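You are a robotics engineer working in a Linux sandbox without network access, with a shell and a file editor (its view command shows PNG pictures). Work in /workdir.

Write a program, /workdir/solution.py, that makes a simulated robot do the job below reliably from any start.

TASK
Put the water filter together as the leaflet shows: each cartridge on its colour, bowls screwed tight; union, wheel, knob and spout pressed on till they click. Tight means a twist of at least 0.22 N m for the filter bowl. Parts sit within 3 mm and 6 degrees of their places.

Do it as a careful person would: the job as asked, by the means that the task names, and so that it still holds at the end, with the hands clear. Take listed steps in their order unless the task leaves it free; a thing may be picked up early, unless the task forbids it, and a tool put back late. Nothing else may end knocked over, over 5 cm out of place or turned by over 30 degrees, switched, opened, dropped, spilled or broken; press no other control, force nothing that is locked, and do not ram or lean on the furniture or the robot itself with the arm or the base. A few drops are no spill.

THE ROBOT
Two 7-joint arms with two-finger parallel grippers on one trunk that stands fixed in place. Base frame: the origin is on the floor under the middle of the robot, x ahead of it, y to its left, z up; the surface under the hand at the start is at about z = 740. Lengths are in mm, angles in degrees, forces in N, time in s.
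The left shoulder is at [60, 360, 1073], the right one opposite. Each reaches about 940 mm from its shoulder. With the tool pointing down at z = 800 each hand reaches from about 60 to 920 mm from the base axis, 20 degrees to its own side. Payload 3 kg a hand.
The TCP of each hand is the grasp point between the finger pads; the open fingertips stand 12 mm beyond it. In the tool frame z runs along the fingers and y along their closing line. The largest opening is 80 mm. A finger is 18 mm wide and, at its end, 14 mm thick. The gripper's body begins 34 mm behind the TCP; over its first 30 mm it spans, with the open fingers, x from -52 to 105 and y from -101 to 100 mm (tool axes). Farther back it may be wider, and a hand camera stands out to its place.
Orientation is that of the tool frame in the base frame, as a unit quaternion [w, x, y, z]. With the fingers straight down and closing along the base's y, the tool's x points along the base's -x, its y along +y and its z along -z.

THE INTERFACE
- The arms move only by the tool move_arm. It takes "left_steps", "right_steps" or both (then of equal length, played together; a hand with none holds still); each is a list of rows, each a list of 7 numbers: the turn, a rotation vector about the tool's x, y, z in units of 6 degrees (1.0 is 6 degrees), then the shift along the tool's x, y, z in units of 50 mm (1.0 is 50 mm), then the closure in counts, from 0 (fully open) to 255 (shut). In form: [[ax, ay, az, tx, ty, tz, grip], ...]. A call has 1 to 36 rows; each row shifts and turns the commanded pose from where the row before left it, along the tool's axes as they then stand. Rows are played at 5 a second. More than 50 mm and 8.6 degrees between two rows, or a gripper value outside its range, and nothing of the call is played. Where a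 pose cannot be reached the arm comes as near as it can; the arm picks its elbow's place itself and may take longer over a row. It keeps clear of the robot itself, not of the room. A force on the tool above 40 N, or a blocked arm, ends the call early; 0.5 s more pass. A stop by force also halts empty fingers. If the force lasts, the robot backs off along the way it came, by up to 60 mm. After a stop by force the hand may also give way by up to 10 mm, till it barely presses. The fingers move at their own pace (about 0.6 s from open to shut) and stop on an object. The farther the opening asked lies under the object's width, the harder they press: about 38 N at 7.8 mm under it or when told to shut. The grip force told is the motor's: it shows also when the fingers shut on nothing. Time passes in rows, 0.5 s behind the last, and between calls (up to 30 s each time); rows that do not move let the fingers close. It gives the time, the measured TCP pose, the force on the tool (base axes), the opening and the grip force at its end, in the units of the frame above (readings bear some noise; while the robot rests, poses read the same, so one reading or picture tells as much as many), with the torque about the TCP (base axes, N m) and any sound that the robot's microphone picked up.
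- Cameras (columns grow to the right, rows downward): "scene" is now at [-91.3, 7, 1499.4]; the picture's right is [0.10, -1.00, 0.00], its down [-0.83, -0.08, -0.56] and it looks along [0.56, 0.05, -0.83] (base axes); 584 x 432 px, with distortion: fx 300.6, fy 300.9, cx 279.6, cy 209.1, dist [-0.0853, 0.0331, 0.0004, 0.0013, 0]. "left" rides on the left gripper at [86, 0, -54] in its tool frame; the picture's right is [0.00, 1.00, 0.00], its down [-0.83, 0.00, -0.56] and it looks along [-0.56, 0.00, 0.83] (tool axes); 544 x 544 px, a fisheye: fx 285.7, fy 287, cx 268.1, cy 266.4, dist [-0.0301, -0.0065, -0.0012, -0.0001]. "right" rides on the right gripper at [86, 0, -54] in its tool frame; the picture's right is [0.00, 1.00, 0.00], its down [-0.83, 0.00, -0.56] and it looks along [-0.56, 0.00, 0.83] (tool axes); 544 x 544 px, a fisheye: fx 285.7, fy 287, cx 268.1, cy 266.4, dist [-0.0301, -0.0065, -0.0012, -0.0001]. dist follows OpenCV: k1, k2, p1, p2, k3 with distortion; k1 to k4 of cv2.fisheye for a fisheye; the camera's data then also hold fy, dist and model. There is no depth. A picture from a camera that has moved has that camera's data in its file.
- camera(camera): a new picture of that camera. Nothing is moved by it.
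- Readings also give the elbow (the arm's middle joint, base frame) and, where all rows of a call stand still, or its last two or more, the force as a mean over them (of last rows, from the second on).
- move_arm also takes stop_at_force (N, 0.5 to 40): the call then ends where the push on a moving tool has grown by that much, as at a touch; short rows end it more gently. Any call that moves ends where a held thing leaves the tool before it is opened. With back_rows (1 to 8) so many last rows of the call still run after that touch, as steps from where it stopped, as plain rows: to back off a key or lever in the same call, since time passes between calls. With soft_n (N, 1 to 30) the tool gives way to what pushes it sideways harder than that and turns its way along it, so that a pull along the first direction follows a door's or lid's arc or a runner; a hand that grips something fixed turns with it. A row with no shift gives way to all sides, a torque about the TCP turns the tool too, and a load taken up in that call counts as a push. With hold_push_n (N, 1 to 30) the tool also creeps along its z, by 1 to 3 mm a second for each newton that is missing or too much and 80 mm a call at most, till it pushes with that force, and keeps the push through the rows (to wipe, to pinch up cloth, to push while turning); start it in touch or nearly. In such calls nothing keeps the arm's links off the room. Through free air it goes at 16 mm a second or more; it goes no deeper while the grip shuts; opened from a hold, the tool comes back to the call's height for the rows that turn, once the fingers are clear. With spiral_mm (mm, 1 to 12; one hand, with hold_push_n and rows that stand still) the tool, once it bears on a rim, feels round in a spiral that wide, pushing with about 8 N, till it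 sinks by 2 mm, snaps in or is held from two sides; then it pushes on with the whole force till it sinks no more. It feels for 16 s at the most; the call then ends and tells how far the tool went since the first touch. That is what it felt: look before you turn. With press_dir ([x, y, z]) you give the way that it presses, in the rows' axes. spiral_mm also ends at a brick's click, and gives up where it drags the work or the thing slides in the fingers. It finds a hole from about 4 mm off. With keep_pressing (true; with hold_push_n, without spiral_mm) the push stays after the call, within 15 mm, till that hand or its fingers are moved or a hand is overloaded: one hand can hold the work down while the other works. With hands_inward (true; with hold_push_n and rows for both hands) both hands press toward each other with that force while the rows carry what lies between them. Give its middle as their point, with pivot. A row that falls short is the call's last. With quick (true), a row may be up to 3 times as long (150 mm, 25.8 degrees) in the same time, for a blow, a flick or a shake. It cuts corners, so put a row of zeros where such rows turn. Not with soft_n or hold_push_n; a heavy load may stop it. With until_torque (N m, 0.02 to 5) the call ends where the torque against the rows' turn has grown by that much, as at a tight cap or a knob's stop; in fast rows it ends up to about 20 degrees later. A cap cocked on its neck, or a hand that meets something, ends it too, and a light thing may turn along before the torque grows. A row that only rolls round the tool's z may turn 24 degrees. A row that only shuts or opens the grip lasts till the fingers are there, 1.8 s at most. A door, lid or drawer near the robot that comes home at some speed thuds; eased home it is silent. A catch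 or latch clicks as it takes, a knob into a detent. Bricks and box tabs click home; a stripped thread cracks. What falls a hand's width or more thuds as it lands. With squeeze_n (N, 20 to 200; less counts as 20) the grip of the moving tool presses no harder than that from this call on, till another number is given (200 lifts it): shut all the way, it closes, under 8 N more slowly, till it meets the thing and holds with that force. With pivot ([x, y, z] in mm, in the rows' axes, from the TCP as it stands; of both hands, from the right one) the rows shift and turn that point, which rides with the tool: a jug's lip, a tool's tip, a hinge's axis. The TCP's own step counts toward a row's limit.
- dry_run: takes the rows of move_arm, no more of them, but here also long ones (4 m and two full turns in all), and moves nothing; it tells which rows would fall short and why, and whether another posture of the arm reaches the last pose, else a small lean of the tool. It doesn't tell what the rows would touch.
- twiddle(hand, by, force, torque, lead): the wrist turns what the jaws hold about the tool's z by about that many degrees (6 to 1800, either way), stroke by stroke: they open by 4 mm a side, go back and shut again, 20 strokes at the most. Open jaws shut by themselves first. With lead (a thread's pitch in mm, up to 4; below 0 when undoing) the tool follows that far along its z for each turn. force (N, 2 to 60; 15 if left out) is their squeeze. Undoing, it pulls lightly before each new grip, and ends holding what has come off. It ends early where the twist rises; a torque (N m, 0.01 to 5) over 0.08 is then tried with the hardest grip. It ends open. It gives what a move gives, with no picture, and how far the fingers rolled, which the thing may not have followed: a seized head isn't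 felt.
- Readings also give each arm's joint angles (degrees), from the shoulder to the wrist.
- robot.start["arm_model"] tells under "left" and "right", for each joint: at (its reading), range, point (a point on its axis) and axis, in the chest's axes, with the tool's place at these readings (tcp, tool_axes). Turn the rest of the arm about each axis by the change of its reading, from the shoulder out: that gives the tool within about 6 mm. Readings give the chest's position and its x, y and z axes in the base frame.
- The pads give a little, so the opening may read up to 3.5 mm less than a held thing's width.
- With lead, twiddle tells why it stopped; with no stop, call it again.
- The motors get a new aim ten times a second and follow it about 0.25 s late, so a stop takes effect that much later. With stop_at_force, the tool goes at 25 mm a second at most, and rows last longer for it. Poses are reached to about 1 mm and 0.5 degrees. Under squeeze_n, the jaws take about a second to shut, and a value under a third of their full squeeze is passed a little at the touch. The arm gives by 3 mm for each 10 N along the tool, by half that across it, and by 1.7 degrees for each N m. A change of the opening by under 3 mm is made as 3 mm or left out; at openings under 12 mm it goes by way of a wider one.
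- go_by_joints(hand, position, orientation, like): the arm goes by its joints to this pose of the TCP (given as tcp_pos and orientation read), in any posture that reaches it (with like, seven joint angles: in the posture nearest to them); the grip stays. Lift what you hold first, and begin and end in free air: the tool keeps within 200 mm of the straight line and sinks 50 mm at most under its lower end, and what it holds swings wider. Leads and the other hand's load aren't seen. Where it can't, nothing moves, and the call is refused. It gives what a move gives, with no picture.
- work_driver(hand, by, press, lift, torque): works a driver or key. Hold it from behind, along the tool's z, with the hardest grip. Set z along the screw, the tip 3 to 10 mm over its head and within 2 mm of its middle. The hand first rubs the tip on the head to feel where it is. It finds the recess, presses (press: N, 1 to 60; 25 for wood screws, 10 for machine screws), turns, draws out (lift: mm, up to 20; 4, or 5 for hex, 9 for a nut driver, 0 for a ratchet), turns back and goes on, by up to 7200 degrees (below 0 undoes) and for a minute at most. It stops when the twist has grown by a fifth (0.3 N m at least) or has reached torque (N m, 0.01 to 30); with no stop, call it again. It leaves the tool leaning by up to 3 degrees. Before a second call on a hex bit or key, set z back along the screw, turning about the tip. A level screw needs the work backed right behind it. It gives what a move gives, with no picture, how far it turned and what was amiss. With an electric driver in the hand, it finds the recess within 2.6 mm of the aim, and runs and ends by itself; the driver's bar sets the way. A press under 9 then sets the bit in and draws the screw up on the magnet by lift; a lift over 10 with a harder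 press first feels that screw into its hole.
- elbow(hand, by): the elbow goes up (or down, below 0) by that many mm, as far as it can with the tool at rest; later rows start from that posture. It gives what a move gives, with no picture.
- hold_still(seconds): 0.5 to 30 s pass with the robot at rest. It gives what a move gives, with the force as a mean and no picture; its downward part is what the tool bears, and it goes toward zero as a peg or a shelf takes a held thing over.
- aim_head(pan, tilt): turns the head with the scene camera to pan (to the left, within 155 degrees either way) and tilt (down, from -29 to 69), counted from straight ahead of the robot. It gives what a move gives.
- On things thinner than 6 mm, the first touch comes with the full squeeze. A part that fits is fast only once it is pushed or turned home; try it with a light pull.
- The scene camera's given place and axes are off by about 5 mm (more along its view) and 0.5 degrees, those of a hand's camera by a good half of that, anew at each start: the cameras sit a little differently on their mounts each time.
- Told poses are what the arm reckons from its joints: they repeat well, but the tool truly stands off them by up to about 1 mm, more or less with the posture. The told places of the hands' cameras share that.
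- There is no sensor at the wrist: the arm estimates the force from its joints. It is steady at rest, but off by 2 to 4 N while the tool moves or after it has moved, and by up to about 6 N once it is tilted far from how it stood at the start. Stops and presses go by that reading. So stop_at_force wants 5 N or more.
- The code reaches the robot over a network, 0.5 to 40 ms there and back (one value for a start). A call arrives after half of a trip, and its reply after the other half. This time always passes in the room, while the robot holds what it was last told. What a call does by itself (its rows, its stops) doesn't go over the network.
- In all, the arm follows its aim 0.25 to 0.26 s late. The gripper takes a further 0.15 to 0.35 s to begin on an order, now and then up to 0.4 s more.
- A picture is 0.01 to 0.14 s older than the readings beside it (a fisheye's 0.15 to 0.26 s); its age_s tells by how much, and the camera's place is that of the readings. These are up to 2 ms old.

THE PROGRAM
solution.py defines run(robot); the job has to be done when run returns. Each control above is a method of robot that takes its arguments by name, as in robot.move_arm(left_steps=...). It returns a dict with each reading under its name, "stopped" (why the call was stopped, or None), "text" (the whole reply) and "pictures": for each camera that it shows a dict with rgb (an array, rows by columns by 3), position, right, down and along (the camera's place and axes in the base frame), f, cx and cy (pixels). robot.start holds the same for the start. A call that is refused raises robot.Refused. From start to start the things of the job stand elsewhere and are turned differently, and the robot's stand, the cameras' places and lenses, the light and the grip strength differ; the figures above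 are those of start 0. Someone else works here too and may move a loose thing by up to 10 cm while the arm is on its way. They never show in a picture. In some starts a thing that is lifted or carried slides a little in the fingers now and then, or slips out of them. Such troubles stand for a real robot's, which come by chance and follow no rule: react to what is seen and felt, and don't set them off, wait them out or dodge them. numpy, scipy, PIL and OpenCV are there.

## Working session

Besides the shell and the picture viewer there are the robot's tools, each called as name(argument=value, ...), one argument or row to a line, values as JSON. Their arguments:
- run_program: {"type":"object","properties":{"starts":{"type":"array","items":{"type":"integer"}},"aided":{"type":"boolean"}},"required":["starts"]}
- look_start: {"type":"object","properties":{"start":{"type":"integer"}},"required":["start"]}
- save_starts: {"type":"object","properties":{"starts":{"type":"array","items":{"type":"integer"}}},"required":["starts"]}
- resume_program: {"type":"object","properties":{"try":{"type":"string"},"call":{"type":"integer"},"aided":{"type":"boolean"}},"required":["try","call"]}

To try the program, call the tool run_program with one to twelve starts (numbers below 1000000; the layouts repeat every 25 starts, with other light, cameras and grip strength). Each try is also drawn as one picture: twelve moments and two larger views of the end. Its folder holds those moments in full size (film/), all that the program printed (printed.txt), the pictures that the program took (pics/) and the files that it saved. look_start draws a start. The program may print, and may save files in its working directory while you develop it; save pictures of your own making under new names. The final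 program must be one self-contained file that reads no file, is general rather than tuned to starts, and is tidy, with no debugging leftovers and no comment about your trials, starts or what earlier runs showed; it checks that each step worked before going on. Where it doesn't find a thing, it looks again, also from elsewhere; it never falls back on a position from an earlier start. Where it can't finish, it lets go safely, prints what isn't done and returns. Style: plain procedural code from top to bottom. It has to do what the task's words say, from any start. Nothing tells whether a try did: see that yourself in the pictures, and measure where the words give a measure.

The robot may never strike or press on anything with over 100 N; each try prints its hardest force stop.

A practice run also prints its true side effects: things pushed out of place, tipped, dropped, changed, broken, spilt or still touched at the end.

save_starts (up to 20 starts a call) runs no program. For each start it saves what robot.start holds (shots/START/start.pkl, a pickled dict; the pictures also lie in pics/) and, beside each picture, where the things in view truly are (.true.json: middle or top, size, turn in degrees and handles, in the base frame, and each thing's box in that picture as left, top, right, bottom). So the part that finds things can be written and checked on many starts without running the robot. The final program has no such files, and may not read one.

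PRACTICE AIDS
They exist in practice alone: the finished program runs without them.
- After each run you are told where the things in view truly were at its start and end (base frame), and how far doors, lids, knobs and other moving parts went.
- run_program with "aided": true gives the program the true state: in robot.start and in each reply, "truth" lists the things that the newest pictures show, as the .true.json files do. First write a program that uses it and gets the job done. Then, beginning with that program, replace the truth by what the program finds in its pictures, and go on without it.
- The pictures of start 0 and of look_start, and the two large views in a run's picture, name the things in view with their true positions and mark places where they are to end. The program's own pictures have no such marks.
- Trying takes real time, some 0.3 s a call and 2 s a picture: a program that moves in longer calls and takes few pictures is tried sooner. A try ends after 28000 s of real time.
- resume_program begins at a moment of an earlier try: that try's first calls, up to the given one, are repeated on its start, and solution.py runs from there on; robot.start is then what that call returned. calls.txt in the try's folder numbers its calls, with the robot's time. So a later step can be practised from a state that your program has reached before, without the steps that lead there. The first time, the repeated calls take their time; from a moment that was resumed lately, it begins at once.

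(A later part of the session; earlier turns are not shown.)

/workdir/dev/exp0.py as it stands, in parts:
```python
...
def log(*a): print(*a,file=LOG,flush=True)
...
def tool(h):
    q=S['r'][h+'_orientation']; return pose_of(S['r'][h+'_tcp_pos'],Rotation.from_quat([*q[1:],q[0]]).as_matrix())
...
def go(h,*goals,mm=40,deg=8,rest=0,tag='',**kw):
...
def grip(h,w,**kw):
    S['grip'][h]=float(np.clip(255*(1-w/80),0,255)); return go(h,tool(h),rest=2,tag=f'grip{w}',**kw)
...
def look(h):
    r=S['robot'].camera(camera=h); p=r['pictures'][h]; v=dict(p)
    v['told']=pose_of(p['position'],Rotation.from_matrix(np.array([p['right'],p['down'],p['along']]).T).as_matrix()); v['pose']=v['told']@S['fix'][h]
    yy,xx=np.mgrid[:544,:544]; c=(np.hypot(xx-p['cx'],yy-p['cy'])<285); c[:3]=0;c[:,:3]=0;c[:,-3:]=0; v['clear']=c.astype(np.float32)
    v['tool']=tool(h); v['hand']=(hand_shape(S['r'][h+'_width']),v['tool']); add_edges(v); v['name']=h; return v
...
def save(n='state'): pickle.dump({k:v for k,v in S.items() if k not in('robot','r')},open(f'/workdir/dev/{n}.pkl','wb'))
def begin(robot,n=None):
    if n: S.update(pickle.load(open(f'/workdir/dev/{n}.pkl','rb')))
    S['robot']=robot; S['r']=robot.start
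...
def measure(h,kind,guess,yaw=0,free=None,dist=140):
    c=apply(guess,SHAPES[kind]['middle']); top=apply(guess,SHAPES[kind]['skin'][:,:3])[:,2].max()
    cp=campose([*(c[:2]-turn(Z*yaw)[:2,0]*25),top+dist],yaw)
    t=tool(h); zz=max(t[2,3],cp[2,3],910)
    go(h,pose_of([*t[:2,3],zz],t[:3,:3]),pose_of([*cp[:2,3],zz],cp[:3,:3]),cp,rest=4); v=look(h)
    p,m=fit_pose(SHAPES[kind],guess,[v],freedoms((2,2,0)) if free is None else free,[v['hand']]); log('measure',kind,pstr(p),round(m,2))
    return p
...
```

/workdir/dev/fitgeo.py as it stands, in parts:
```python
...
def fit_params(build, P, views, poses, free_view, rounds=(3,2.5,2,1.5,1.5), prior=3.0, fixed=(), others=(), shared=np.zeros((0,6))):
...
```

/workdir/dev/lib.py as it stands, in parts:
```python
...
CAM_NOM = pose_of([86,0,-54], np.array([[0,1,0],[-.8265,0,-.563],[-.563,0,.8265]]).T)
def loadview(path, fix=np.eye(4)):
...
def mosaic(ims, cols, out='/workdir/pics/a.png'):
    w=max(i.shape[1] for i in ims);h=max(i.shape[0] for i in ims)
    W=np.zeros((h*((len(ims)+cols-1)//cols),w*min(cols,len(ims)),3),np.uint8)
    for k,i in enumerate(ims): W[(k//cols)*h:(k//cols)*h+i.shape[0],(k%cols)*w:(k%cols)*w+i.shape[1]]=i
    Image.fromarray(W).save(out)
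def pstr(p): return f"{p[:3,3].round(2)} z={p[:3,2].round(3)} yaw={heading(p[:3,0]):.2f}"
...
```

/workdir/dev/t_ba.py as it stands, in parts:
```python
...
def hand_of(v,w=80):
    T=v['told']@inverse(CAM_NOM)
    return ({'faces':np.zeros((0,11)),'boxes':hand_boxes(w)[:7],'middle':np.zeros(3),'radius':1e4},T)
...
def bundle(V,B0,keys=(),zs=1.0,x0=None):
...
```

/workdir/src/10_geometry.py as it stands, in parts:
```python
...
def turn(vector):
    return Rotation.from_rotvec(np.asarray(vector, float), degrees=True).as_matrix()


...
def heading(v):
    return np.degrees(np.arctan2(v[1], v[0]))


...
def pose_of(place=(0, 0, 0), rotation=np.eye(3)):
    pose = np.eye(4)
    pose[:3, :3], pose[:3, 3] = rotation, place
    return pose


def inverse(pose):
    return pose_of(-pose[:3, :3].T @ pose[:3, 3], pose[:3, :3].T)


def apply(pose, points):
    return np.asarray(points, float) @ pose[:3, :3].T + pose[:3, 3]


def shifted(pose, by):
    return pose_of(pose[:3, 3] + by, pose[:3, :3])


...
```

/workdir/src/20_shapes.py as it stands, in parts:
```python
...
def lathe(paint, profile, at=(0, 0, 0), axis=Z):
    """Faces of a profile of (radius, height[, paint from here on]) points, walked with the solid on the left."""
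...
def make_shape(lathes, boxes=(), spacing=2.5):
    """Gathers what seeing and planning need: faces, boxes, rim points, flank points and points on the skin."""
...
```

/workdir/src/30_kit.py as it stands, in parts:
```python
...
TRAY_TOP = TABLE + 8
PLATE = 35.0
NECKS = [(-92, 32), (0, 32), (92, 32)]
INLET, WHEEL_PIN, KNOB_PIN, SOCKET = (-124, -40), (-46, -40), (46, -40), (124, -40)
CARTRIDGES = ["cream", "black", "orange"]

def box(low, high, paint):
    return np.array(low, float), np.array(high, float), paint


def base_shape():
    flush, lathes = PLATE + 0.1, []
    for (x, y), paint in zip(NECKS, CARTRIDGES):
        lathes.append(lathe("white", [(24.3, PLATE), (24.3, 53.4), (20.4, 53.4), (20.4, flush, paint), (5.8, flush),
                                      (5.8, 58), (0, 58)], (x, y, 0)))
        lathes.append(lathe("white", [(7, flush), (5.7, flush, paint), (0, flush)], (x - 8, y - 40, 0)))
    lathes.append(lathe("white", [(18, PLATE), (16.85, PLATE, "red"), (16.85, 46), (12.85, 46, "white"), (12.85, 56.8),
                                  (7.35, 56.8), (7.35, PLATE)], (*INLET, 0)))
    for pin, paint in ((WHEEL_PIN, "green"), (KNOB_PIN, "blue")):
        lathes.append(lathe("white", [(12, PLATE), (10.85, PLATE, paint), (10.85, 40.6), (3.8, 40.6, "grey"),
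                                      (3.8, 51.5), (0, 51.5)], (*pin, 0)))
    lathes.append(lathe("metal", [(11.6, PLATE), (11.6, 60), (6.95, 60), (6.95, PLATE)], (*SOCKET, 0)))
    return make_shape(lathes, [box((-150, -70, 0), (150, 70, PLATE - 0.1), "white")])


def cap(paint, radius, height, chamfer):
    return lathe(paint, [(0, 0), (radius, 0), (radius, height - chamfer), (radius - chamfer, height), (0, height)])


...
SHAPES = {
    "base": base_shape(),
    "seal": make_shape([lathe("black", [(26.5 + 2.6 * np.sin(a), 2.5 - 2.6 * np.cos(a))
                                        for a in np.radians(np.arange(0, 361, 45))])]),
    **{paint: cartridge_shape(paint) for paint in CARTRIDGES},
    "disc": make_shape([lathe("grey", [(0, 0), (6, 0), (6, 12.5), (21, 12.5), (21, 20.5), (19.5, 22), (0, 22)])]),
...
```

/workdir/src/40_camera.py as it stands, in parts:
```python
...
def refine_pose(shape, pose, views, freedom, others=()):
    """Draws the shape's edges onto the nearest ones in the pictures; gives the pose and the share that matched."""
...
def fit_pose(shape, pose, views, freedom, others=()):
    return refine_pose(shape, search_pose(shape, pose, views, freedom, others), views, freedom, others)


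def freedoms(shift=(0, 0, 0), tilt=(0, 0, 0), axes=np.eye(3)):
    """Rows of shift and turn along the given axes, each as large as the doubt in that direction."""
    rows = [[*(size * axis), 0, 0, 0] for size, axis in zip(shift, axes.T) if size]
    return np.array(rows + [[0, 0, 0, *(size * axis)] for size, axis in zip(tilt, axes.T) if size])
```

View /workdir/pics/a.png

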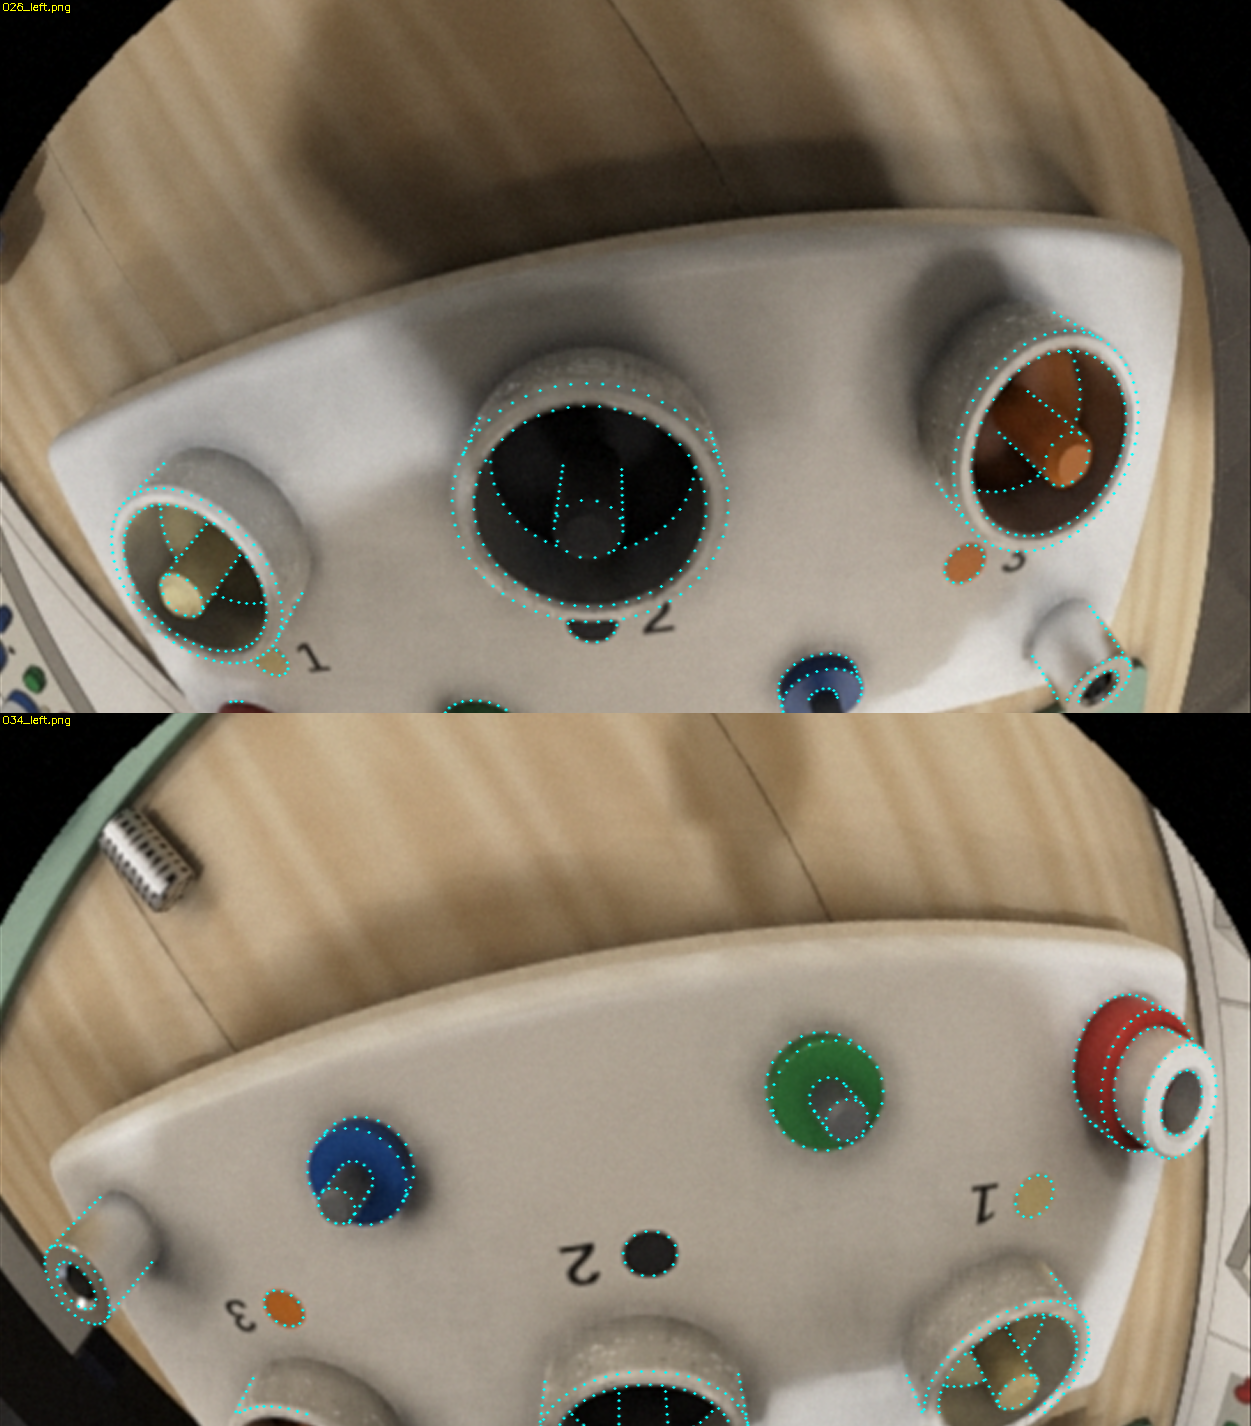

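```bash
cd /workdir/dev; cat > t_ba3.py <<'E'
from t_ba import *
import t_ba, lib
from fitgeo import fit_params
def build(P):
    H=P['H']; L=[]
    for (x,paint) in zip((-P['nx'],0,P['nx']),CARTRIDGES):
        L.append(lathe('white',[(P['ro'],H),(P['ro'],P['nt']-P['nc']),(P['ro']-P['nc'],P['nt']),(P['ri'],P['nt']),(P['ri'],P['fl'],paint),(P['pr'],P['fl']),(P['pr'],P['pt']-P['pc']),(P['pr']-P['pc']-.01,P['pt']),(0,P['pt'])],(x,P['ny'],0)))
        L.append(lathe('white',[(7,H+.1),(P['dr'],H+.1,paint),(0,H+.1)],(x+P['dx'],P['dy'],0)))
    L.append(lathe('white',[(18,H),(P['rr'],H,'red'),(P['rr'],P['rt']),(P['wr'],P['rt'],'white'),(P['wr'],P['wt']),(P['br'],P['wt']),(P['br'],H)],(P['ix'],P['iy'],0)))
    for x,paint,r,t in ((P['gx'],'green',P['gr'],P['gt']),(P['bx'],'blue',P['blr'],P['bt'])):
        L.append(lathe('white',[(12,H),(r,H,paint),(r,t),(P['qr'],t,'grey'),(P['qr'],P['qt']),(0,P['qt'])],(x,P['py'],0)))
    L.append(lathe('metal',[(P['sr'],H),(P['sr'],P['st']),(P['sb'],P['st']),(P['sb'],H)],(P['sx'],P['sy'],0)))
    return make_shape(L,[box((-150,-70,0),(150,70,H-.1),'white')])
P=dict(H=35,nx=92,ny=30,ro=24.3,nt=53.4,nc=.5,ri=20.4,fl=35.1,pr=5.8,pt=58,pc=.8,dr=5.7,dx=-8,dy=-10,rr=16.85,rt=46,wr=12.85,wt=56.8,br=7.35,ix=-124,iy=-42,gx=-46,bx=46,gr=10.85,blr=10.5,gt=40.6,bt=40.6,qr=3.8,qt=51.5,py=-42,sr=11.6,st=60,sb=6.95,sx=124,sy=-42)
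X0={(1,'left'):[-1.55,-0.51,2.31,-0.2,-0.25,-0.03],(1,'right'):[1.74,-1.85,4.69,-0.11,0.33,-0.02],(3,'left'):[-0.81,-2.,-2.24,-0.1,0.06,-0.12],(3,'right'):[0.42,-0.98,2.63,-0.29,-0.03,0.12]}
D={}
for (st,h),x in X0.items():
    V=[loadview(f) for f in sorted(glob.glob(f'../runs/012_start{st}/pics/*_{h}.png'))[1:19]]
    for v in V: yy,xx=np.mgrid[:544,:544]; v['clear']=((np.hypot(xx-v['cx'],yy-v['cy'])<285)&(yy>3)&(xx>3)&(xx<540)&(yy<335)).astype(np.float32)
    D[st,h]=[V,pose_of([470,66.5,740],turn(Z*8.5)) if st==1 else pose_of([530.5,81,740],turn(Z*160.25)),np.r_[x,np.zeros(6)]]
for it in range(4):
    SHAPES['base']=build(P); VV=[];PP=[]
    for k,d in D.items():
        x,U,B=bundle(d[0],d[1],x0=d[2],zs=.3); d[2]=x; VV+=U[3:]
        for u in U[3:]:
            p=refine_pose(SHAPES['base'],B,[u],freedoms((1,1,1),(0,0,.2)))[0]; PP.append(pose_of(p[:3,3],turn(Z*heading(p[:3,0]))))
    P,_=fit_params(build,P,VV,PP,freedoms((.3,.3,.3),(0,0,.1)),rounds=(2,1.5),fixed=('ny',))
pickle.dump((P,{k:d[2] for k,d in D.items()}),open('base3.pkl','wb'))
E
time python3 t_ba3.py
```

```text
() x [-1.57 -0.58  2.35 -0.21 -0.24 -0.04  0.17  0.68  0.69 -0.21  0.03  0.06] med 0.316
() x [ 1.77 -1.7   4.52 -0.1   0.32 -0.   -0.74 -0.86 -0.03 -0.13  0.15 -0.09] med 0.392
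() x [-0.83 -2.03 -2.24 -0.11  0.06 -0.11  0.71 -0.2   0.36  0.08 -0.11  0.01] med 0.287
() x [ 0.4  -0.95  2.62 -0.29 -0.02  0.13 -0.05  0.04 -0.33  0.16 -0.08  0.04] med 0.331
rms 0.26 match 0.72
H=35.24(0.08), nx=91.92(0.04), ro=24.40(0.02), nt=53.24(0.07), nc=0.25(0.06), ri=20.43(0.01), fl=35.08(0.09), pr=6.00(0.02), pt=60.64(0.52), pc=2.69(0.55), dr=5.80(0.02), dx=-8.03(0.03), dy=-10.02(0.03), rr=16.73(0.03), rt=46.57(0.10), wr=12.95(0.03), wt=57.15(0.08), br=7.27(0.03), ix=-123.84(0.06), iy=-41.99(0.04), gx=-45.99(0.03), bx=45.95(0.03), gr=10.84(0.02), blr=10.81(0.02), gt=40.88(0.09), bt=40.78(0.09), qr=3.84(0.02), qt=51.71(0.09), py=-42.02(0.03), sr=11.61(0.03), st=60.03(0.09), sb=6.83(0.04), sx=123.89(0.07), sy=-42.04(0.05)
() x [-1.51 -0.43  2.26 -0.2  -0.27 -0.04  0.2   0.77  0.81 -0.05  0.01  0.05] med 0.301
() x [ 1.83 -1.53  4.42 -0.08  0.31 -0.02 -0.7  -0.78  0.06 -0.    0.13 -0.09] med 0.357
() x [-0.81 -1.95 -2.25 -0.1   0.06 -0.11  0.65 -0.33  0.38 -0.04 -0.03  0.01] med 0.257
() x [ 0.42 -0.91  2.59 -0.29 -0.02  0.13 -0.14 -0.09 -0.3   0.02 -0.    0.04] med 0.297
rms 0.259 match 0.72
H=35.25(0.08), nx=91.92(0.04), ro=24.40(0.02), nt=53.25(0.07), nc=0.24(0.06), ri=20.43(0.01), fl=35.08(0.09), pr=6.00(0.02), pt=60.58(0.41), pc=2.63(0.43), dr=5.80(0.02), dx=-8.03(0.03), dy=-10.03(0.03), rr=16.73(0.02), rt=46.59(0.10), wr=12.95(0.03), wt=57.17(0.08), br=7.27(0.03), ix=-123.83(0.06), iy=-41.99(0.04), gx=-45.99(0.03), bx=45.95(0.03), gr=10.84(0.02), blr=10.81(0.02), gt=40.90(0.09), bt=40.79(0.09), qr=3.84(0.02), qt=51.72(0.09), py=-42.02(0.03), sr=11.61(0.03), st=60.02(0.09), sb=6.83(0.04), sx=123.89(0.07), sy=-42.05(0.05)
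() x [-1.5  -0.42  2.25 -0.2  -0.27 -0.04  0.21  0.78  0.8  -0.05  0.01  0.05] med 0.3
() x [ 1.83 -1.53  4.42 -0.08  0.31 -0.02 -0.7  -0.78  0.06  0.    0.13 -0.09] med 0.357
() x [-0.81 -1.94 -2.25 -0.1   0.06 -0.11  0.64 -0.33  0.37 -0.04 -0.03  0.01] med 0.257
() x [ 0.42 -0.9   2.58 -0.29 -0.02  0.13 -0.14 -0.1  -0.31  0.01  0.    0.04] med 0.298
rms 0.259 match 0.72
H=35.25(0.08), nx=91.92(0.04), ro=24.40(0.02), nt=53.26(0.07), nc=0.24(0.06), ri=20.43(0.01), fl=35.09(0.09), pr=6.00(0.02), pt=60.59(0.41), pc=2.63(0.43), dr=5.80(0.02), dx=-8.03(0.03), dy=-10.02(0.03), rr=16.72(0.02), rt=46.60(0.10), wr=12.95(0.03), wt=57.18(0.08), br=7.27(0.03), ix=-123.83(0.06), iy=-41.99(0.04), gx=-45.99(0.03), bx=45.95(0.03), gr=10.84(0.02), blr=10.81(0.02), gt=40.91(0.09), bt=40.79(0.09), qr=3.84(0.02), qt=51.73(0.09), py=-42.02(0.03), sr=11.61(0.03), st=60.03(0.09), sb=6.83(0.04), sx=123.89(0.07), sy=-42.05(0.05)
() x [-1.5  -0.42  2.26 -0.2  -0.27 -0.04  0.21  0.77  0.8  -0.05  0.01  0.05] med 0.3
() x [ 1.83 -1.53  4.42 -0.08  0.31 -0.02 -0.7  -0.78  0.05  0.    0.13 -0.09] med 0.357
() x [-0.81 -1.94 -2.25 -0.1   0.06 -0.11  0.64 -0.33  0.37 -0.04 -0.03  0.01] med 0.257
() x [ 0.42 -0.9   2.58 -0.29 -0.02  0.13 -0.14 -0.1  -0.31  0.01  0.    0.04] med 0.298
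rms 0.259 match 0.72
H=35.26(0.08), nx=91.92(0.04), ro=24.40(0.02), nt=53.27(0.07), nc=0.24(0.06), ri=20.43(0.01), fl=35.10(0.09), pr=6.00(0.02), pt=60.60(0.41), pc=2.63(0.43), dr=5.80(0.02), dx=-8.03(0.03), dy=-10.02(0.03), rr=16.72(0.02), rt=46.61(0.10), wr=12.95(0.03), wt=57.19(0.08), br=7.27(0.03), ix=-123.83(0.06), iy=-41.99(0.04), gx=-45.99(0.03), bx=45.95(0.03), gr=10.84(0.02), blr=10.81(0.02), gt=40.92(0.09), bt=40.80(0.09), qr=3.84(0.02), qt=51.74(0.09), py=-42.01(0.03), sr=11.61(0.03), st=60.04(0.09), sb=6.83(0.04), sx=123.89(0.07), sy=-42.04(0.05)
real	0m45.572s
user	0m59.248s
sys	0m2.155s
```

```bash
cd /workdir; python3 - <<'E'
import re
s=open('src/30_kit.py').read()
a=s.index('PLATE = 35.0'); b=s.index('CARTRIDGES =')
s=s[:a]+'''PLATE = 35.2
NECKS = [(-92, 30), (0, 30), (92, 30)]
INLET, WHEEL_PIN, KNOB_PIN, SOCKET = (-123.9, -42), (-46, -42), (46, -42), (123.9, -42)
'''+s[b:]
a=s.index('def base_shape'); b=s.index('def cap(')
s=s[:a]+'''def base_shape():
    flush, lathes = PLATE + 0.1, []
    for (x, y), paint in zip(NECKS, CARTRIDGES):
        lathes.append(lathe("white", [(24.35, PLATE), (24.35, 53.2), (20.4, 53.2), (20.4, flush, paint), (6, flush),
                                      (6, 58), (3.4, 60.6), (0, 60.6)], (x, y, 0)))
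        lathes.append(lathe("white", [(7, flush), (5.8, flush, paint), (0, flush)], (x - 8, y - 40, 0)))
    lathes.append(lathe("white", [(18, PLATE), (16.7, PLATE, "red"), (16.7, 46.6), (12.95, 46.6, "white"), (12.95, 57.2),
                                  (7.3, 57.2), (7.3, PLATE)], (*INLET, 0)))
    for pin, paint in ((WHEEL_PIN, "green"), (KNOB_PIN, "blue")):
        lathes.append(lathe("white", [(12, PLATE), (10.85, PLATE, paint), (10.85, 40.85), (3.85, 40.85, "grey"),
                                      (3.85, 51.7), (0, 51.7)], (*pin, 0)))
    lathes.append(lathe("metal", [(11.6, PLATE), (11.6, 60), (6.85, 60), (6.85, PLATE)], (*SOCKET, 0)))
    return make_shape(lathes, [box((-150, -70, 0), (150, 70, PLATE - 0.1), "white")])


'''+s[b:]
a=s.index('    "seal": make'); b=s.index('    **{paint')
s=s[:a]+'''    "seal": make_shape([lathe("black", [(25.4, 0), (29.2, 0), (29.2, 4.6), (25.4, 4.6), (25.4, 0)])]),
'''+s[b:]
open('src/30_kit.py','w').write(s)
E
cd dev; cat > t_ba4.py <<'E'
from t_ba import *
import io,contextlib
P,XS=pickle.load(open('base3.pkl','rb'))
def probe(x):
    C=CAM_NOM@pose_of(x[:3],turn(x[3:6])); return C
pts=np.array([[0,0,15],[86,0,70.]])
for (st,h),x in XS.items():
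    V=[loadview(f) for f in sorted(glob.glob(f'../runs/012_start{st}/pics/*_{h}.png'))[1:19]]
    for v in V: yy,xx=np.mgrid[:544,:544]; v['clear']=((np.hypot(xx-v['cx'],yy-v['cy'])<285)&(yy>3)&(xx>3)&(xx<540)).astype(np.float32)
    B0=pose_of([470,66.5,740],turn(Z*8.5)) if st==1 else pose_of([530.5,81,740],turn(Z*160.25))
    print(st,h)
    for name,idx in (('all',range(18)),('890x3',(3,4,5,6)),('980+890',(0,2,3,4,5,6)),('835',(8,9,10,11,12)),('890+move',(3,4,5,6,13,14,15)),('890+tilt',(3,4,5,6,16,17)),('890+835',(3,5,6,9,10,12))):
        with contextlib.redirect_stdout(io.StringIO()): y=bundle([V[i] for i in idx],B0,x0=x,zs=.6)[0]
        if name=='all': ref=y
        e=apply(probe(y)@inverse(probe(ref)),pts)-pts
        print(f'  {name:9s}',y[:6].round(2),'dz',y[8].round(2),'err',e.round(2).ravel())
    if (st,h)==(1,'left'): F=pose_of(ref[:3],turn(ref[3:6]))
S=pickle.load(open('state.pkl','rb')); S['fix']['left']=F; x=XS[1,'right']; S['fix']['right']=pose_of(x[:3],turn(x[3:6])); S['B']=pose_of([470,66.9,740],turn(Z*8.5)); pickle.dump(S,open('state.pkl','wb'))
d='../runs/010_start1/pics/'
for k,c in ((25,[417,287]),(52,[502,289])):
    v=loadview(d+f'{k:03d}_left.png',F); p,m=fit_pose(SHAPES['seal'],pose_of([*c,756]),[v],freedoms((2,2,0))); print(pstr(p),m)
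for k in (41,66,45,70):
    v=loadview(d+f'{k:03d}_left.png',F); T=v['told']@inverse(CAM_NOM); v['clear']=(yy<440).astype(np.float32)
    p,m=fit_pose(SHAPES['seal'],pose_of(T[:3,3]+[0,27,-15.3]),[v],freedoms((1,.5,1),(2,2,0)),[hand_of(v,4)]); print(k,(p[:3,3]-T[:3,3]).round(2),p[:3,2].round(3),m)
E
time python3 t_ba4.py
```

```text
1 left
  all       [-1.5  -0.47  2.28 -0.2  -0.27 -0.02] dz 0.72 err [-0.01 -0.    0.    0.   -0.    0.01]
  890x3     [-15.65   0.63   3.67  -0.13   5.19  -8.15] dz 0.02 err [ -0.11   0.19   0.68  -1.27 -14.52   0.53]
  980+890   [-1.5  -1.11  2.82 -0.26 -0.23  0.04] dz 0.02 err [0.14 0.04 0.72 0.09 0.14 0.82]
  835       [-1.46  8.13 -9.81 -0.06 -0.31 -0.03] dz 15.41 err [ -0.15  -0.02 -14.62  -0.01  -0.03 -14.83]
  890+move  [-1.31 -0.72  2.81 -0.16 -0.29 -0.13] dz 0.03 err [-0.06  0.22  0.64 -0.01  0.03  0.59]
  890+tilt  [-1.42 -0.58  2.3  -0.23 -0.27  0.05] dz 0.68 err [0.03 0.03 0.04 0.01 0.16 0.08]
  890+835   [-2.24 -0.87  3.   -0.17  0.03 -0.5 ] dz -0.07 err [-0.04  0.07  0.86 -0.01 -0.8   0.83]
1 right
  all       [ 1.86 -1.56  4.56 -0.06  0.29 -0.  ] dz -0.1 err [-0.01 -0.    0.    0.   -0.    0.01]
  890x3     [ 1.12 -1.89  4.39 -0.2   0.57  0.  ] dz -0.06 err [ 0.2  -0.25 -0.15  0.08 -0.26  0.06]
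  980+890   [-13.7   -0.68   4.99  -0.08   6.25  -8.72] dz -0.06 err [  0.06   0.    -0.2   -1.43 -15.73  -0.13]
  835       [ 1.94 -0.84  4.52  0.29  0.23 -0.  ] dz -0.15 err [-0.18 -0.02  0.08  0.16 -0.02 -0.44]
  890+move  [ 1.89 -1.54  4.4  -0.06  0.36 -0.14] dz -0.07 err [ 0.06  0.23 -0.15  0.06 -0.01 -0.13]
  890+tilt  [ 1.71 -1.5   4.52 -0.06  0.37  0.18] dz -0.17 err [-0.02 -0.12 -0.05 -0.02  0.21 -0.05]
  890+835   [ -1.55 -67.32 101.15  -0.1    1.7   -1.65] dz -116.9 err [ -0.09   0.04 116.81  -0.18  -2.97 116.88]
3 left
  all       [-0.81 -2.   -2.23 -0.1   0.05 -0.12] dz 0.26 err [-0.01  0.    0.   -0.    0.    0.01]
  890x3     [-0.46 -2.29 -2.01 -0.13 -0.03  0.  ] dz 0.0 err [0.08 0.11 0.3  0.06 0.33 0.35]
  980+890   [-0.37 -2.29 -2.04 -0.13 -0.06 -0.03] dz 0.01 err [0.08 0.18 0.26 0.06 0.33 0.32]
  835       [-0.58 -2.02 -2.   -0.03 -0.05  0.02] dz 0.02 err [-0.04 -0.04  0.31  0.03  0.2   0.22]
  890+move  [ -0.69 -10.03   9.48  -0.11   0.05  -0.11] dz -13.9 err [ 0.02  0.09 14.18  0.01  0.11 14.21]
  890+tilt  [-0.76 -1.88 -2.26 -0.07  0.06 -0.11] dz 0.29 err [-0.05  0.06 -0.04 -0.02  0.07 -0.08]
  890+835   [-0.64 -2.03 -1.95 -0.06 -0.01  0.05] dz 0.03 err [-0.09 -0.04  0.31 -0.04  0.26  0.25]
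3 right
  all       [ 0.41 -0.97  2.61 -0.29 -0.02  0.12] dz -0.44 err [-0.01  0.    0.    0.    0.    0.01]
  890x3     [ 0.23 -1.06  2.3  -0.46  0.04 -0.02] dz 0.02 err [ 0.06  0.   -0.44 -0.09 -0.26 -0.2 ]
  980+890   [ 0.11 -0.36  2.38 -0.24  0.06  0.05] dz -0.03 err [-0.31 -0.11 -0.44 -0.25 -0.26 -0.52]
  835       [  0.01  16.83 -23.41  -0.23   0.12   0.03] dz 30.97 err [  0.01  -0.09 -31.43   0.08  -0.27 -31.52]
  890+move  [  0.64 -14.74  22.43  -0.43  -0.09   0.15] dz -24.33 err [ 0.06  0.08 23.93 -0.06  0.14 24.14]
  890+tilt  [ 0.34 -0.82  2.61 -0.34 -0.02  0.13] dz -0.29 err [-0.17 -0.07 -0.14 -0.21 -0.06 -0.07]
  890+835   [ 0.07  0.79 -0.04 -0.38  0.08  0.04] dz 2.87 err [-0.07 -0.1  -3.31 -0.15 -0.26 -3.17]
[417.56 287.72 756.  ] z=[0. 0. 1.] yaw=0.00 0.5679748214490038
[503.13 288.7  756.  ] z=[0. 0. 1.] yaw=0.00 0.4679290300793489
41 [  0.99  26.97 -15.82] [-0.01  -0.005  1.   ] 0.5910677711326877
66 [  0.46  26.81 -15.8 ] [-0.005 -0.004  1.   ] 0.6208064807924482
45 [  0.99  26.97 -15.62] [-0.017 -0.008  1.   ] 0.6011076704889305
70 [  0.78  26.9  -15.78] [-0.017  0.005  1.   ] 0.6542885592424036
real	0m13.950s
user	0m23.589s
sys	0m0.368s
```

```bash
cd /workdir
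cat > solution.py <<'E'
import sys; sys.path.insert(0,'/workdir/dev')
from exp0 import *
def run(robot):
    begin(robot,'state'); S['grip']={'left':0,'right':0}
    h='left'; B=S['B']; ims=[]
    def shot():
        go(h,tool(h),rest=2); v=look(h); ims.append(cv2.resize(v['rgb'][200:400,170:410],None,fx=1.25,fy=1.25)); return v
    for i,(y,off) in enumerate((([417,287],(0,0)),([502,289],(1.2,0)),([587,291],(0,-1.5)))):
        p=measure(h,'seal',pose_of([*y,756]))
        grip(h,14)
        g=pose_of(p[:3,3]+[0,-27.2,15.3],DOWN)
        go(h,shifted(g,Z*40),shifted(g,Z*4),rest=1,tag='above'); go(h,shifted(g,-Z*8),mm=1.5,tag='down',stop_at_force=5)
        r=grip(h,0); go(h,shifted(tool(h),Z*8),mm=3); go(h,shifted(tool(h),Z*70))
        N=apply(B,[*NECKS[i],53.2]); g=pose_of(N+[0,-27,15.7],DOWN)
        go(h,shifted(g,Z*45),shifted(g,Z*10),rest=2); v=shot(); T=tool(h)
        ring=pose_of(T[:3,3]+[0,27,-15.7])
        ring,m=fit_pose(SHAPES['seal'],ring,[v],freedoms((1,.5,.3),(1,1,0)),[v['hand']])
        B2,m2=fit_pose(SHAPES['base'],B,[v],freedoms((1,1,.3),(0,0,.3)),[v['hand'],(SHAPES['seal'],ring)])
        log('ring',(ring[:3,3]-T[:3,3]).round(2),ring[:3,2].round(3),m,pstr(B2),m2)
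        N=apply(B2,[*NECKS[i],53.2]); g=shifted(T,N-ring[:3,3]+[*off,0])
        go(h,shifted(g,Z*2),mm=4,rest=1,tag='hover'); go(h,shifted(g,-Z*10),mm=1.5,tag='down',stop_at_force=5); shot()
        grip(h,10); shot()
        go(h,shifted(tool(h),Z*25),mm=8); grip(h,51)
        g=pose_of(N+Z*20,DOWN); go(h,g); shot()
        go(h,shifted(g,-Z*30),mm=2,tag='press',stop_at_force=8); shot(); go(h,shifted(g,Z*50))
    mosaic(ims,5)
    S['B']=B2; save('state3')
E
```

```text
(no output)
```

resume_program(
  try="runs/007_start1",
  call=19,
  aided=true,
)

```text
start 1: the program ran to its end; ended at 119 s after 81 calls; force stops 0; side effects: none; picture: runs/013_start1/film.png
truly, at the start (base frame, mm): filter base middle [470.0, 67.0, 770.0], turned 9.0 degrees; bowl seal middle [417.0, 287.0, 758.0], turned -88.0 degrees; sediment cartridge middle [502.0, 465.0, 790.0], turned 139.0 degrees; centring disc middle [415.0, 365.0, 760.0], turned -88.0 degrees; bowl seal middle [502.0, 289.0, 758.0], turned -88.0 degrees; carbon cartridge middle [624.0, 464.0, 790.0], turned -88.0 degrees; centring disc middle [326.0, 362.0, 759.0], turned 43.0 degrees; bowl seal middle [587.0, 291.0, 758.0], turned -88.0 degrees; mineral cartridge middle [421.0, 477.0, 790.0], turned -47.0 degrees; centring disc middle [561.0, 360.0, 759.0], turned 86.0 degrees; inlet strainer middle [514.0, 354.0, 764.0], turned 76.0 degrees; filter bowl middle [353.0, -234.0, 776.0], turned 35.0 degrees; filter bowl middle [488.0, -389.0, 776.0], turned -147.0 degrees; filter bowl middle [596.0, -289.0, 777.0], turned 74.0 degrees; hose union middle [341.0, 455.0, 764.0], turned 109.0 degrees; month wheel middle [504.0, -283.0, 756.0], turned -133.0 degrees
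truly, at the end (base frame, mm): filter base middle [470.0, 67.0, 770.0], turned 9.0 degrees; bowl seal middle [374.0, 83.0, 793.0], turned -89.0 degrees; sediment cartridge middle [502.0, 464.0, 790.0], turned 139.0 degrees; centring disc middle [415.0, 364.0, 760.0], turned -88.0 degrees; bowl seal middle [466.0, 96.0, 794.0], turned -89.0 degrees; carbon cartridge middle [624.0, 464.0, 790.0], turned -88.0 degrees; centring disc middle [326.0, 361.0, 759.0], turned 43.0 degrees; bowl seal middle [555.0, 109.0, 793.0], turned -90.0 degrees; mineral cartridge middle [421.0, 476.0, 790.0], turned -47.0 degrees; centring disc middle [562.0, 359.0, 759.0], turned 86.0 degrees; inlet strainer middle [514.0, 353.0, 764.0], turned 76.0 degrees; filter bowl middle [353.0, -234.0, 776.0], turned 35.0 degrees; filter bowl middle [488.0, -389.0, 776.0], turned -147.0 degrees; filter bowl middle [596.0, -289.0, 777.0], turned 74.0 degrees; hose union middle [341.0, 455.0, 764.0], turned 109.0 degrees; month wheel middle [504.0, -283.0, 756.0], turned -133.0 degrees
```

```bash
cd /workdir; cut -c1-170 runs/013_start1/log.txt
```

```text
measure seal [417.72 286.75 756.  ] z=[0. 0. 1.] yaw=0.00 0.45
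grip14 left at [478.5 286.9 846.4] err [ 0.  -0.1  0. ] F [-0.5, 1.1, 2.0] T [-0.22, -0.23, -0.05] w 13.8 0.0 t 34.3 None {}
above left at [417.4 258.7 774.6] err [-0.3 -0.8 -0.7] F [-1.6, 0.4, 1.7] T [0.0, -0.17, 0.0] w 13.8 0.0 t 35.6 None {}
down left at [417.5 258.9 771.3] err [-0.2 -0.6  8. ] F [-1.0, 0.4, 1.4] T [-0.04, -0.14, 0.08] w 13.8 0.0 t 37.1 stopped in row 5 (left hand): the force on the tool chan
grip0 left at [418.3 259.  771.3] err [0.8 0.1 0. ] F [-0.9, 0.5, 1.2] T [-0.03, -0.17, 0.04] w 3.9 37.1 t 38.7 None {}
ring [  1.69  26.87 -15.5 ] [-0.008 -0.002  1.   ] 0.6566748853708421 [470.12  67.19 740.5 ] z=[0. 0. 1.] yaw=8.46 0.6805901878409032
hover left at [374.1  56.4 810.9] err [ 1.1 -0.1 -0.3] F [-0.8, 0.7, 1.4] T [-0.02, -0.12, -0.07] w 3.9 36.9 t 45.3 None {}
down left at [373.8  56.6 807.2] err [0.8 0.1 8. ] F [-0.6, 0.9, 2.2] T [-0.15, -0.21, 0.06] w 3.9 36.7 t 46.8 stopped in row 5 (left hand): the force on the tool changed
grip10 left at [373.8  56.6 807.2] err [0. 0. 0.] F [-1.2, 1.2, 1.7] T [-0.14, -0.22, 0.07] w 9.9 0.0 t 49.3 None {}
grip51 left at [373.3  56.5 832.1] err [-0.1  0.1  0.1] F [-0.7, 0.9, 0.5] T [-0.12, -0.1, -0.03] w 51.1 0.0 t 53.3 None {}
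press left at [375.3  83.  808.8] err [ 0.6 -0.3 25.1] F [-0.8, 0.1, 1.8] T [0.08, -0.1, 0.04] w 51.1 0.1 t 56.7 stopped in row 5 (left hand): the force on the tool chang
measure seal [502.89 288.78 756.  ] z=[0. 0. 1.] yaw=0.00 0.46
grip14 left at [563.6 288.1 846.6] err [0. 0. 0.] F [0.1, 0.9, 1.1] T [0.07, -0.05, 0.01] w 14.1 0.1 t 64.0 None {}
above left at [502.3 262.  775.4] err [-0.6  0.4  0.1] F [-0.6, 0.8, -0.3] T [0.03, -0.05, 0.11] w 14.1 0.1 t 65.3 None {}
down left at [502.8 261.8 771.4] err [-0.1  0.2  8.1] F [-1.4, 0.8, 0.2] T [-0.04, -0.15, 0.08] w 14.1 0.1 t 66.9 stopped in row 5 (left hand): the force on the tool chan
grip0 left at [502.8 261.7 771.4] err [ 0.  -0.1  0. ] F [-1.5, 0.9, 0.2] T [-0.05, -0.17, 0.06] w 3.9 36.9 t 68.4 None {}
ring [  1.69  27.11 -15.4 ] [-0.007 -0.005  1.   ] 0.6019669196162162 [470.24  67.33 740.51] z=[0. 0. 1.] yaw=8.50 0.6657676223815812
hover left at [465.4  69.8 811.2] err [ 0.1 -0.1  0.1] F [-0.1, 1.0, 2.4] T [-0.17, -0.09, -0.02] w 3.9 37.2 t 75.0 None {}
down left at [465.6  69.5 806.8] err [ 0.3 -0.4  7.7] F [-0.4, 0.6, 2.3] T [-0.07, -0.1, 0.02] w 3.9 36.6 t 76.9 stopped in row 7 (left hand): the force on the tool chang
grip10 left at [465.6  69.5 806.8] err [0. 0. 0.] F [-0.3, 0.7, 2.4] T [-0.08, -0.09, 0.0] w 9.9 0.2 t 79.6 None {}
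grip51 left at [465.6  69.9 830.8] err [ 0.1  0.  -0.1] F [-1.1, 0.4, -1.4] T [0.11, -0.19, -0.1] w 51.1 0.0 t 83.5 None {}
press left at [465.6  96.6 809.6] err [-0.2 -0.4 25.9] F [-1.3, 0.4, 2.6] T [0.07, -0.14, 0.01] w 51.1 0.1 t 87.0 stopped in row 5 (left hand): the force on the tool chan
measure seal [587.93 291.33 756.  ] z=[0. 0. 1.] yaw=0.00 0.46
grip14 left at [647.  291.6 846.3] err [0. 0. 0.] F [-0.8, -0.3, 1.3] T [0.03, -0.12, -0.02] w 14.2 0.1 t 94.3 None {}
above left at [588.2 263.9 775.8] err [ 0.3 -0.2  0.5] F [-1.0, 0.1, 1.3] T [0.06, -0.18, 0.02] w 14.2 0.0 t 95.6 None {}
down left at [588.3 263.8 771.5] err [ 0.4 -0.3  8.2] F [0.1, 1.5, 1.9] T [-0.19, -0.1, 0.05] w 14.2 0.0 t 97.1 stopped in row 5 (left hand): the force on the tool change
grip0 left at [588.3 263.8 771.6] err [0.  0.  0.1] F [0.0, 1.3, 1.6] T [-0.16, -0.1, 0.03] w 3.9 37.1 t 98.6 None {}
ring [  1.86  27.13 -15.27] [-0.011 -0.015  1.   ] 0.6194364367650838 [470.48  67.54 740.57] z=[0. 0. 1.] yaw=8.51 0.6423452599110884
hover left at [555.3  81.9 811.2] err [ 0.1 -0.3  0.2] F [-1.0, 0.1, 2.0] T [0.05, -0.1, 0.02] w 3.9 37.0 t 105.3 None {}
down left at [555.5  82.  806.3] err [ 0.3 -0.2  7.3] F [-0.6, 0.3, 2.5] T [0.07, -0.07, -0.06] w 4.0 37.0 t 107.1 stopped in row 7 (left hand): the force on the tool cha
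grip10 left at [554.6  81.9 806.4] err [-1.  -0.1  0. ] F [-0.6, 0.1, 2.2] T [0.07, -0.01, -0.03] w 9.9 0.1 t 109.8 None {}
grip51 left at [554.9  81.9 831.3] err [ 0.4 -0.2  0. ] F [-1.1, 0.1, 0.8] T [0.05, -0.27, -0.05] w 51.3 0.1 t 113.8 None {}
press left at [556.7 110.4 811.8] err [-0.3 -0.4 28. ] F [-0.7, 0.4, 0.3] T [-0.01, -0.15, -0.04] w 51.3 0.1 t 116.9 stopped in row 4 (left hand): the force on the tool c
```

View /workdir/pics/a.png

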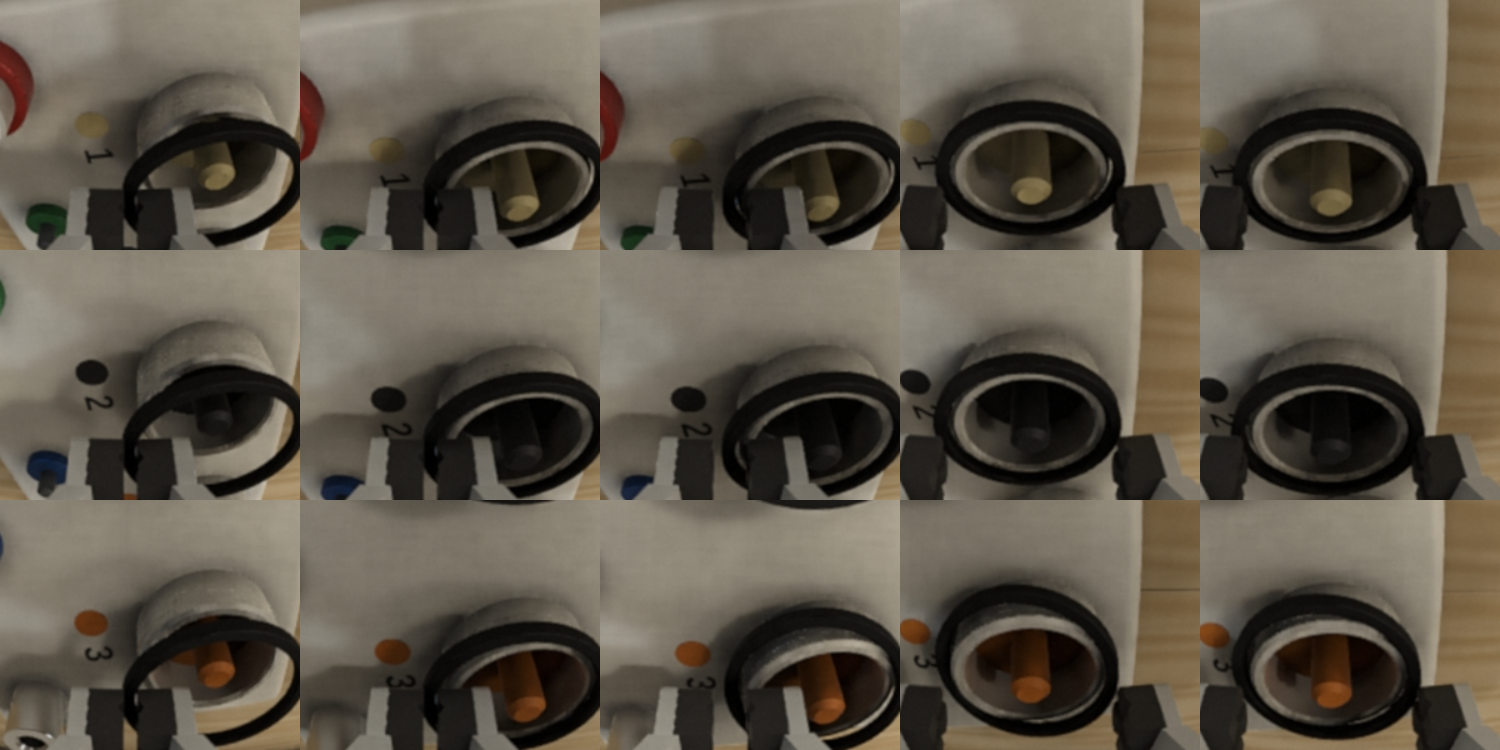

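```bash
cd /workdir; tail -2 runs/013_start1/calls.txt; grep press runs/013_start1/log.txt | cut -c110-; cat > solution.py <<'E'
import sys; sys.path.insert(0,'/workdir/dev')
from exp0 import *
def run(robot):
    begin(robot,'state3')
    h='left'; B=S['B']; ims=[]
    def shot():
        go(h,tool(h),rest=2); v=look(h); ims.append(cv2.resize(v['rgb'][200:400,150:390],None,fx=1.25,fy=1.25)); return v
    for i in range(3):
        N=apply(B,[*NECKS[i],53.2])
        grip(h,51.5)
        g=pose_of(N+Z*22,DOWN); go(h,shifted(g,Z*20),g,rest=1,tag='over')
        for f in (12,20,30):
            r=go(h,shifted(g,-Z*32),mm=2,tag=f'press{f}',stop_at_force=f); log(r['stopped']); shot()
            if tool(h)[2,3]<795: break
        go(h,shifted(g,Z*30)); shot()
    mosaic(ims,4)
E
```

```text
99 118.0 s camera
100 119.0 s move_arm
6.7 stopped in row 5 (left hand): the force on the tool changed by as much as was asked; the commanded pose now lies on the row's line, as far along as the tool got {'stopped in row 5 (left hand)': "the force on the tool changed by as much as was asked; the commanded pose now lies on the row's line, as far along as the tool got"}
87.0 stopped in row 5 (left hand): the force on the tool changed by as much as was asked; the commanded pose now lies on the row's line, as far along as the tool got {'stopped in row 5 (left hand)': "the force on the tool changed by as much as was asked; the commanded pose now lies on the row's line, as far along as the tool got"}
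t 116.9 stopped in row 4 (left hand): the force on the tool changed by as much as was asked; the commanded pose now lies on the row's line, as far along as the tool got {'stopped in row 4 (left hand)': "the force on the tool changed by as much as was asked; the commanded pose now lies on the row's line, as far along as the tool got"}
```

resume_program(
  try="runs/013_start1",
  call=100,
  aided=true,
)

```text
start 1: the program ran to its end; ended at 161 s after 39 calls; force stops 0; side effects: none; picture: runs/014_start1/film.png
truly, at the start (base frame, mm): filter base middle [470.0, 67.0, 770.0], turned 9.0 degrees; bowl seal middle [417.0, 287.0, 758.0], turned -88.0 degrees; sediment cartridge middle [502.0, 465.0, 790.0], turned 139.0 degrees; centring disc middle [415.0, 365.0, 760.0], turned -88.0 degrees; bowl seal middle [502.0, 289.0, 758.0], turned -88.0 degrees; carbon cartridge middle [624.0, 464.0, 790.0], turned -88.0 degrees; centring disc middle [326.0, 362.0, 759.0], turned 43.0 degrees; bowl seal middle [587.0, 291.0, 758.0], turned -88.0 degrees; mineral cartridge middle [421.0, 477.0, 790.0], turned -47.0 degrees; centring disc middle [561.0, 360.0, 759.0], turned 86.0 degrees; inlet strainer middle [514.0, 354.0, 764.0], turned 76.0 degrees; filter bowl middle [353.0, -234.0, 776.0], turned 35.0 degrees; filter bowl middle [488.0, -389.0, 776.0], turned -147.0 degrees; filter bowl middle [596.0, -289.0, 777.0], turned 74.0 degrees; hose union middle [341.0, 455.0, 764.0], turned 109.0 degrees; month wheel middle [504.0, -283.0, 756.0], turned -133.0 degrees
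truly, at the end (base frame, mm): filter base middle [470.0, 67.0, 770.0], turned 9.0 degrees; bowl seal middle [375.0, 83.0, 777.0], turned -89.0 degrees; sediment cartridge middle [502.0, 464.0, 790.0], turned 139.0 degrees; centring disc middle [415.0, 364.0, 760.0], turned -88.0 degrees; bowl seal middle [466.0, 96.0, 777.0], turned -89.0 degrees; carbon cartridge middle [624.0, 464.0, 790.0], turned -88.0 degrees; centring disc middle [326.0, 361.0, 759.0], turned 43.0 degrees; bowl seal middle [555.0, 109.0, 794.0], turned -91.0 degrees; mineral cartridge middle [421.0, 476.0, 790.0], turned -47.0 degrees; centring disc middle [562.0, 359.0, 759.0], turned 86.0 degrees; inlet strainer middle [514.0, 353.0, 764.0], turned 76.0 degrees; filter bowl middle [353.0, -234.0, 776.0], turned 35.0 degrees; filter bowl middle [488.0, -389.0, 776.0], turned -147.0 degrees; filter bowl middle [596.0, -289.0, 777.0], turned 74.0 degrees; hose union middle [341.0, 455.0, 764.0], turned 109.0 degrees; month wheel middle [504.0, -283.0, 756.0], turned -133.0 degrees
```

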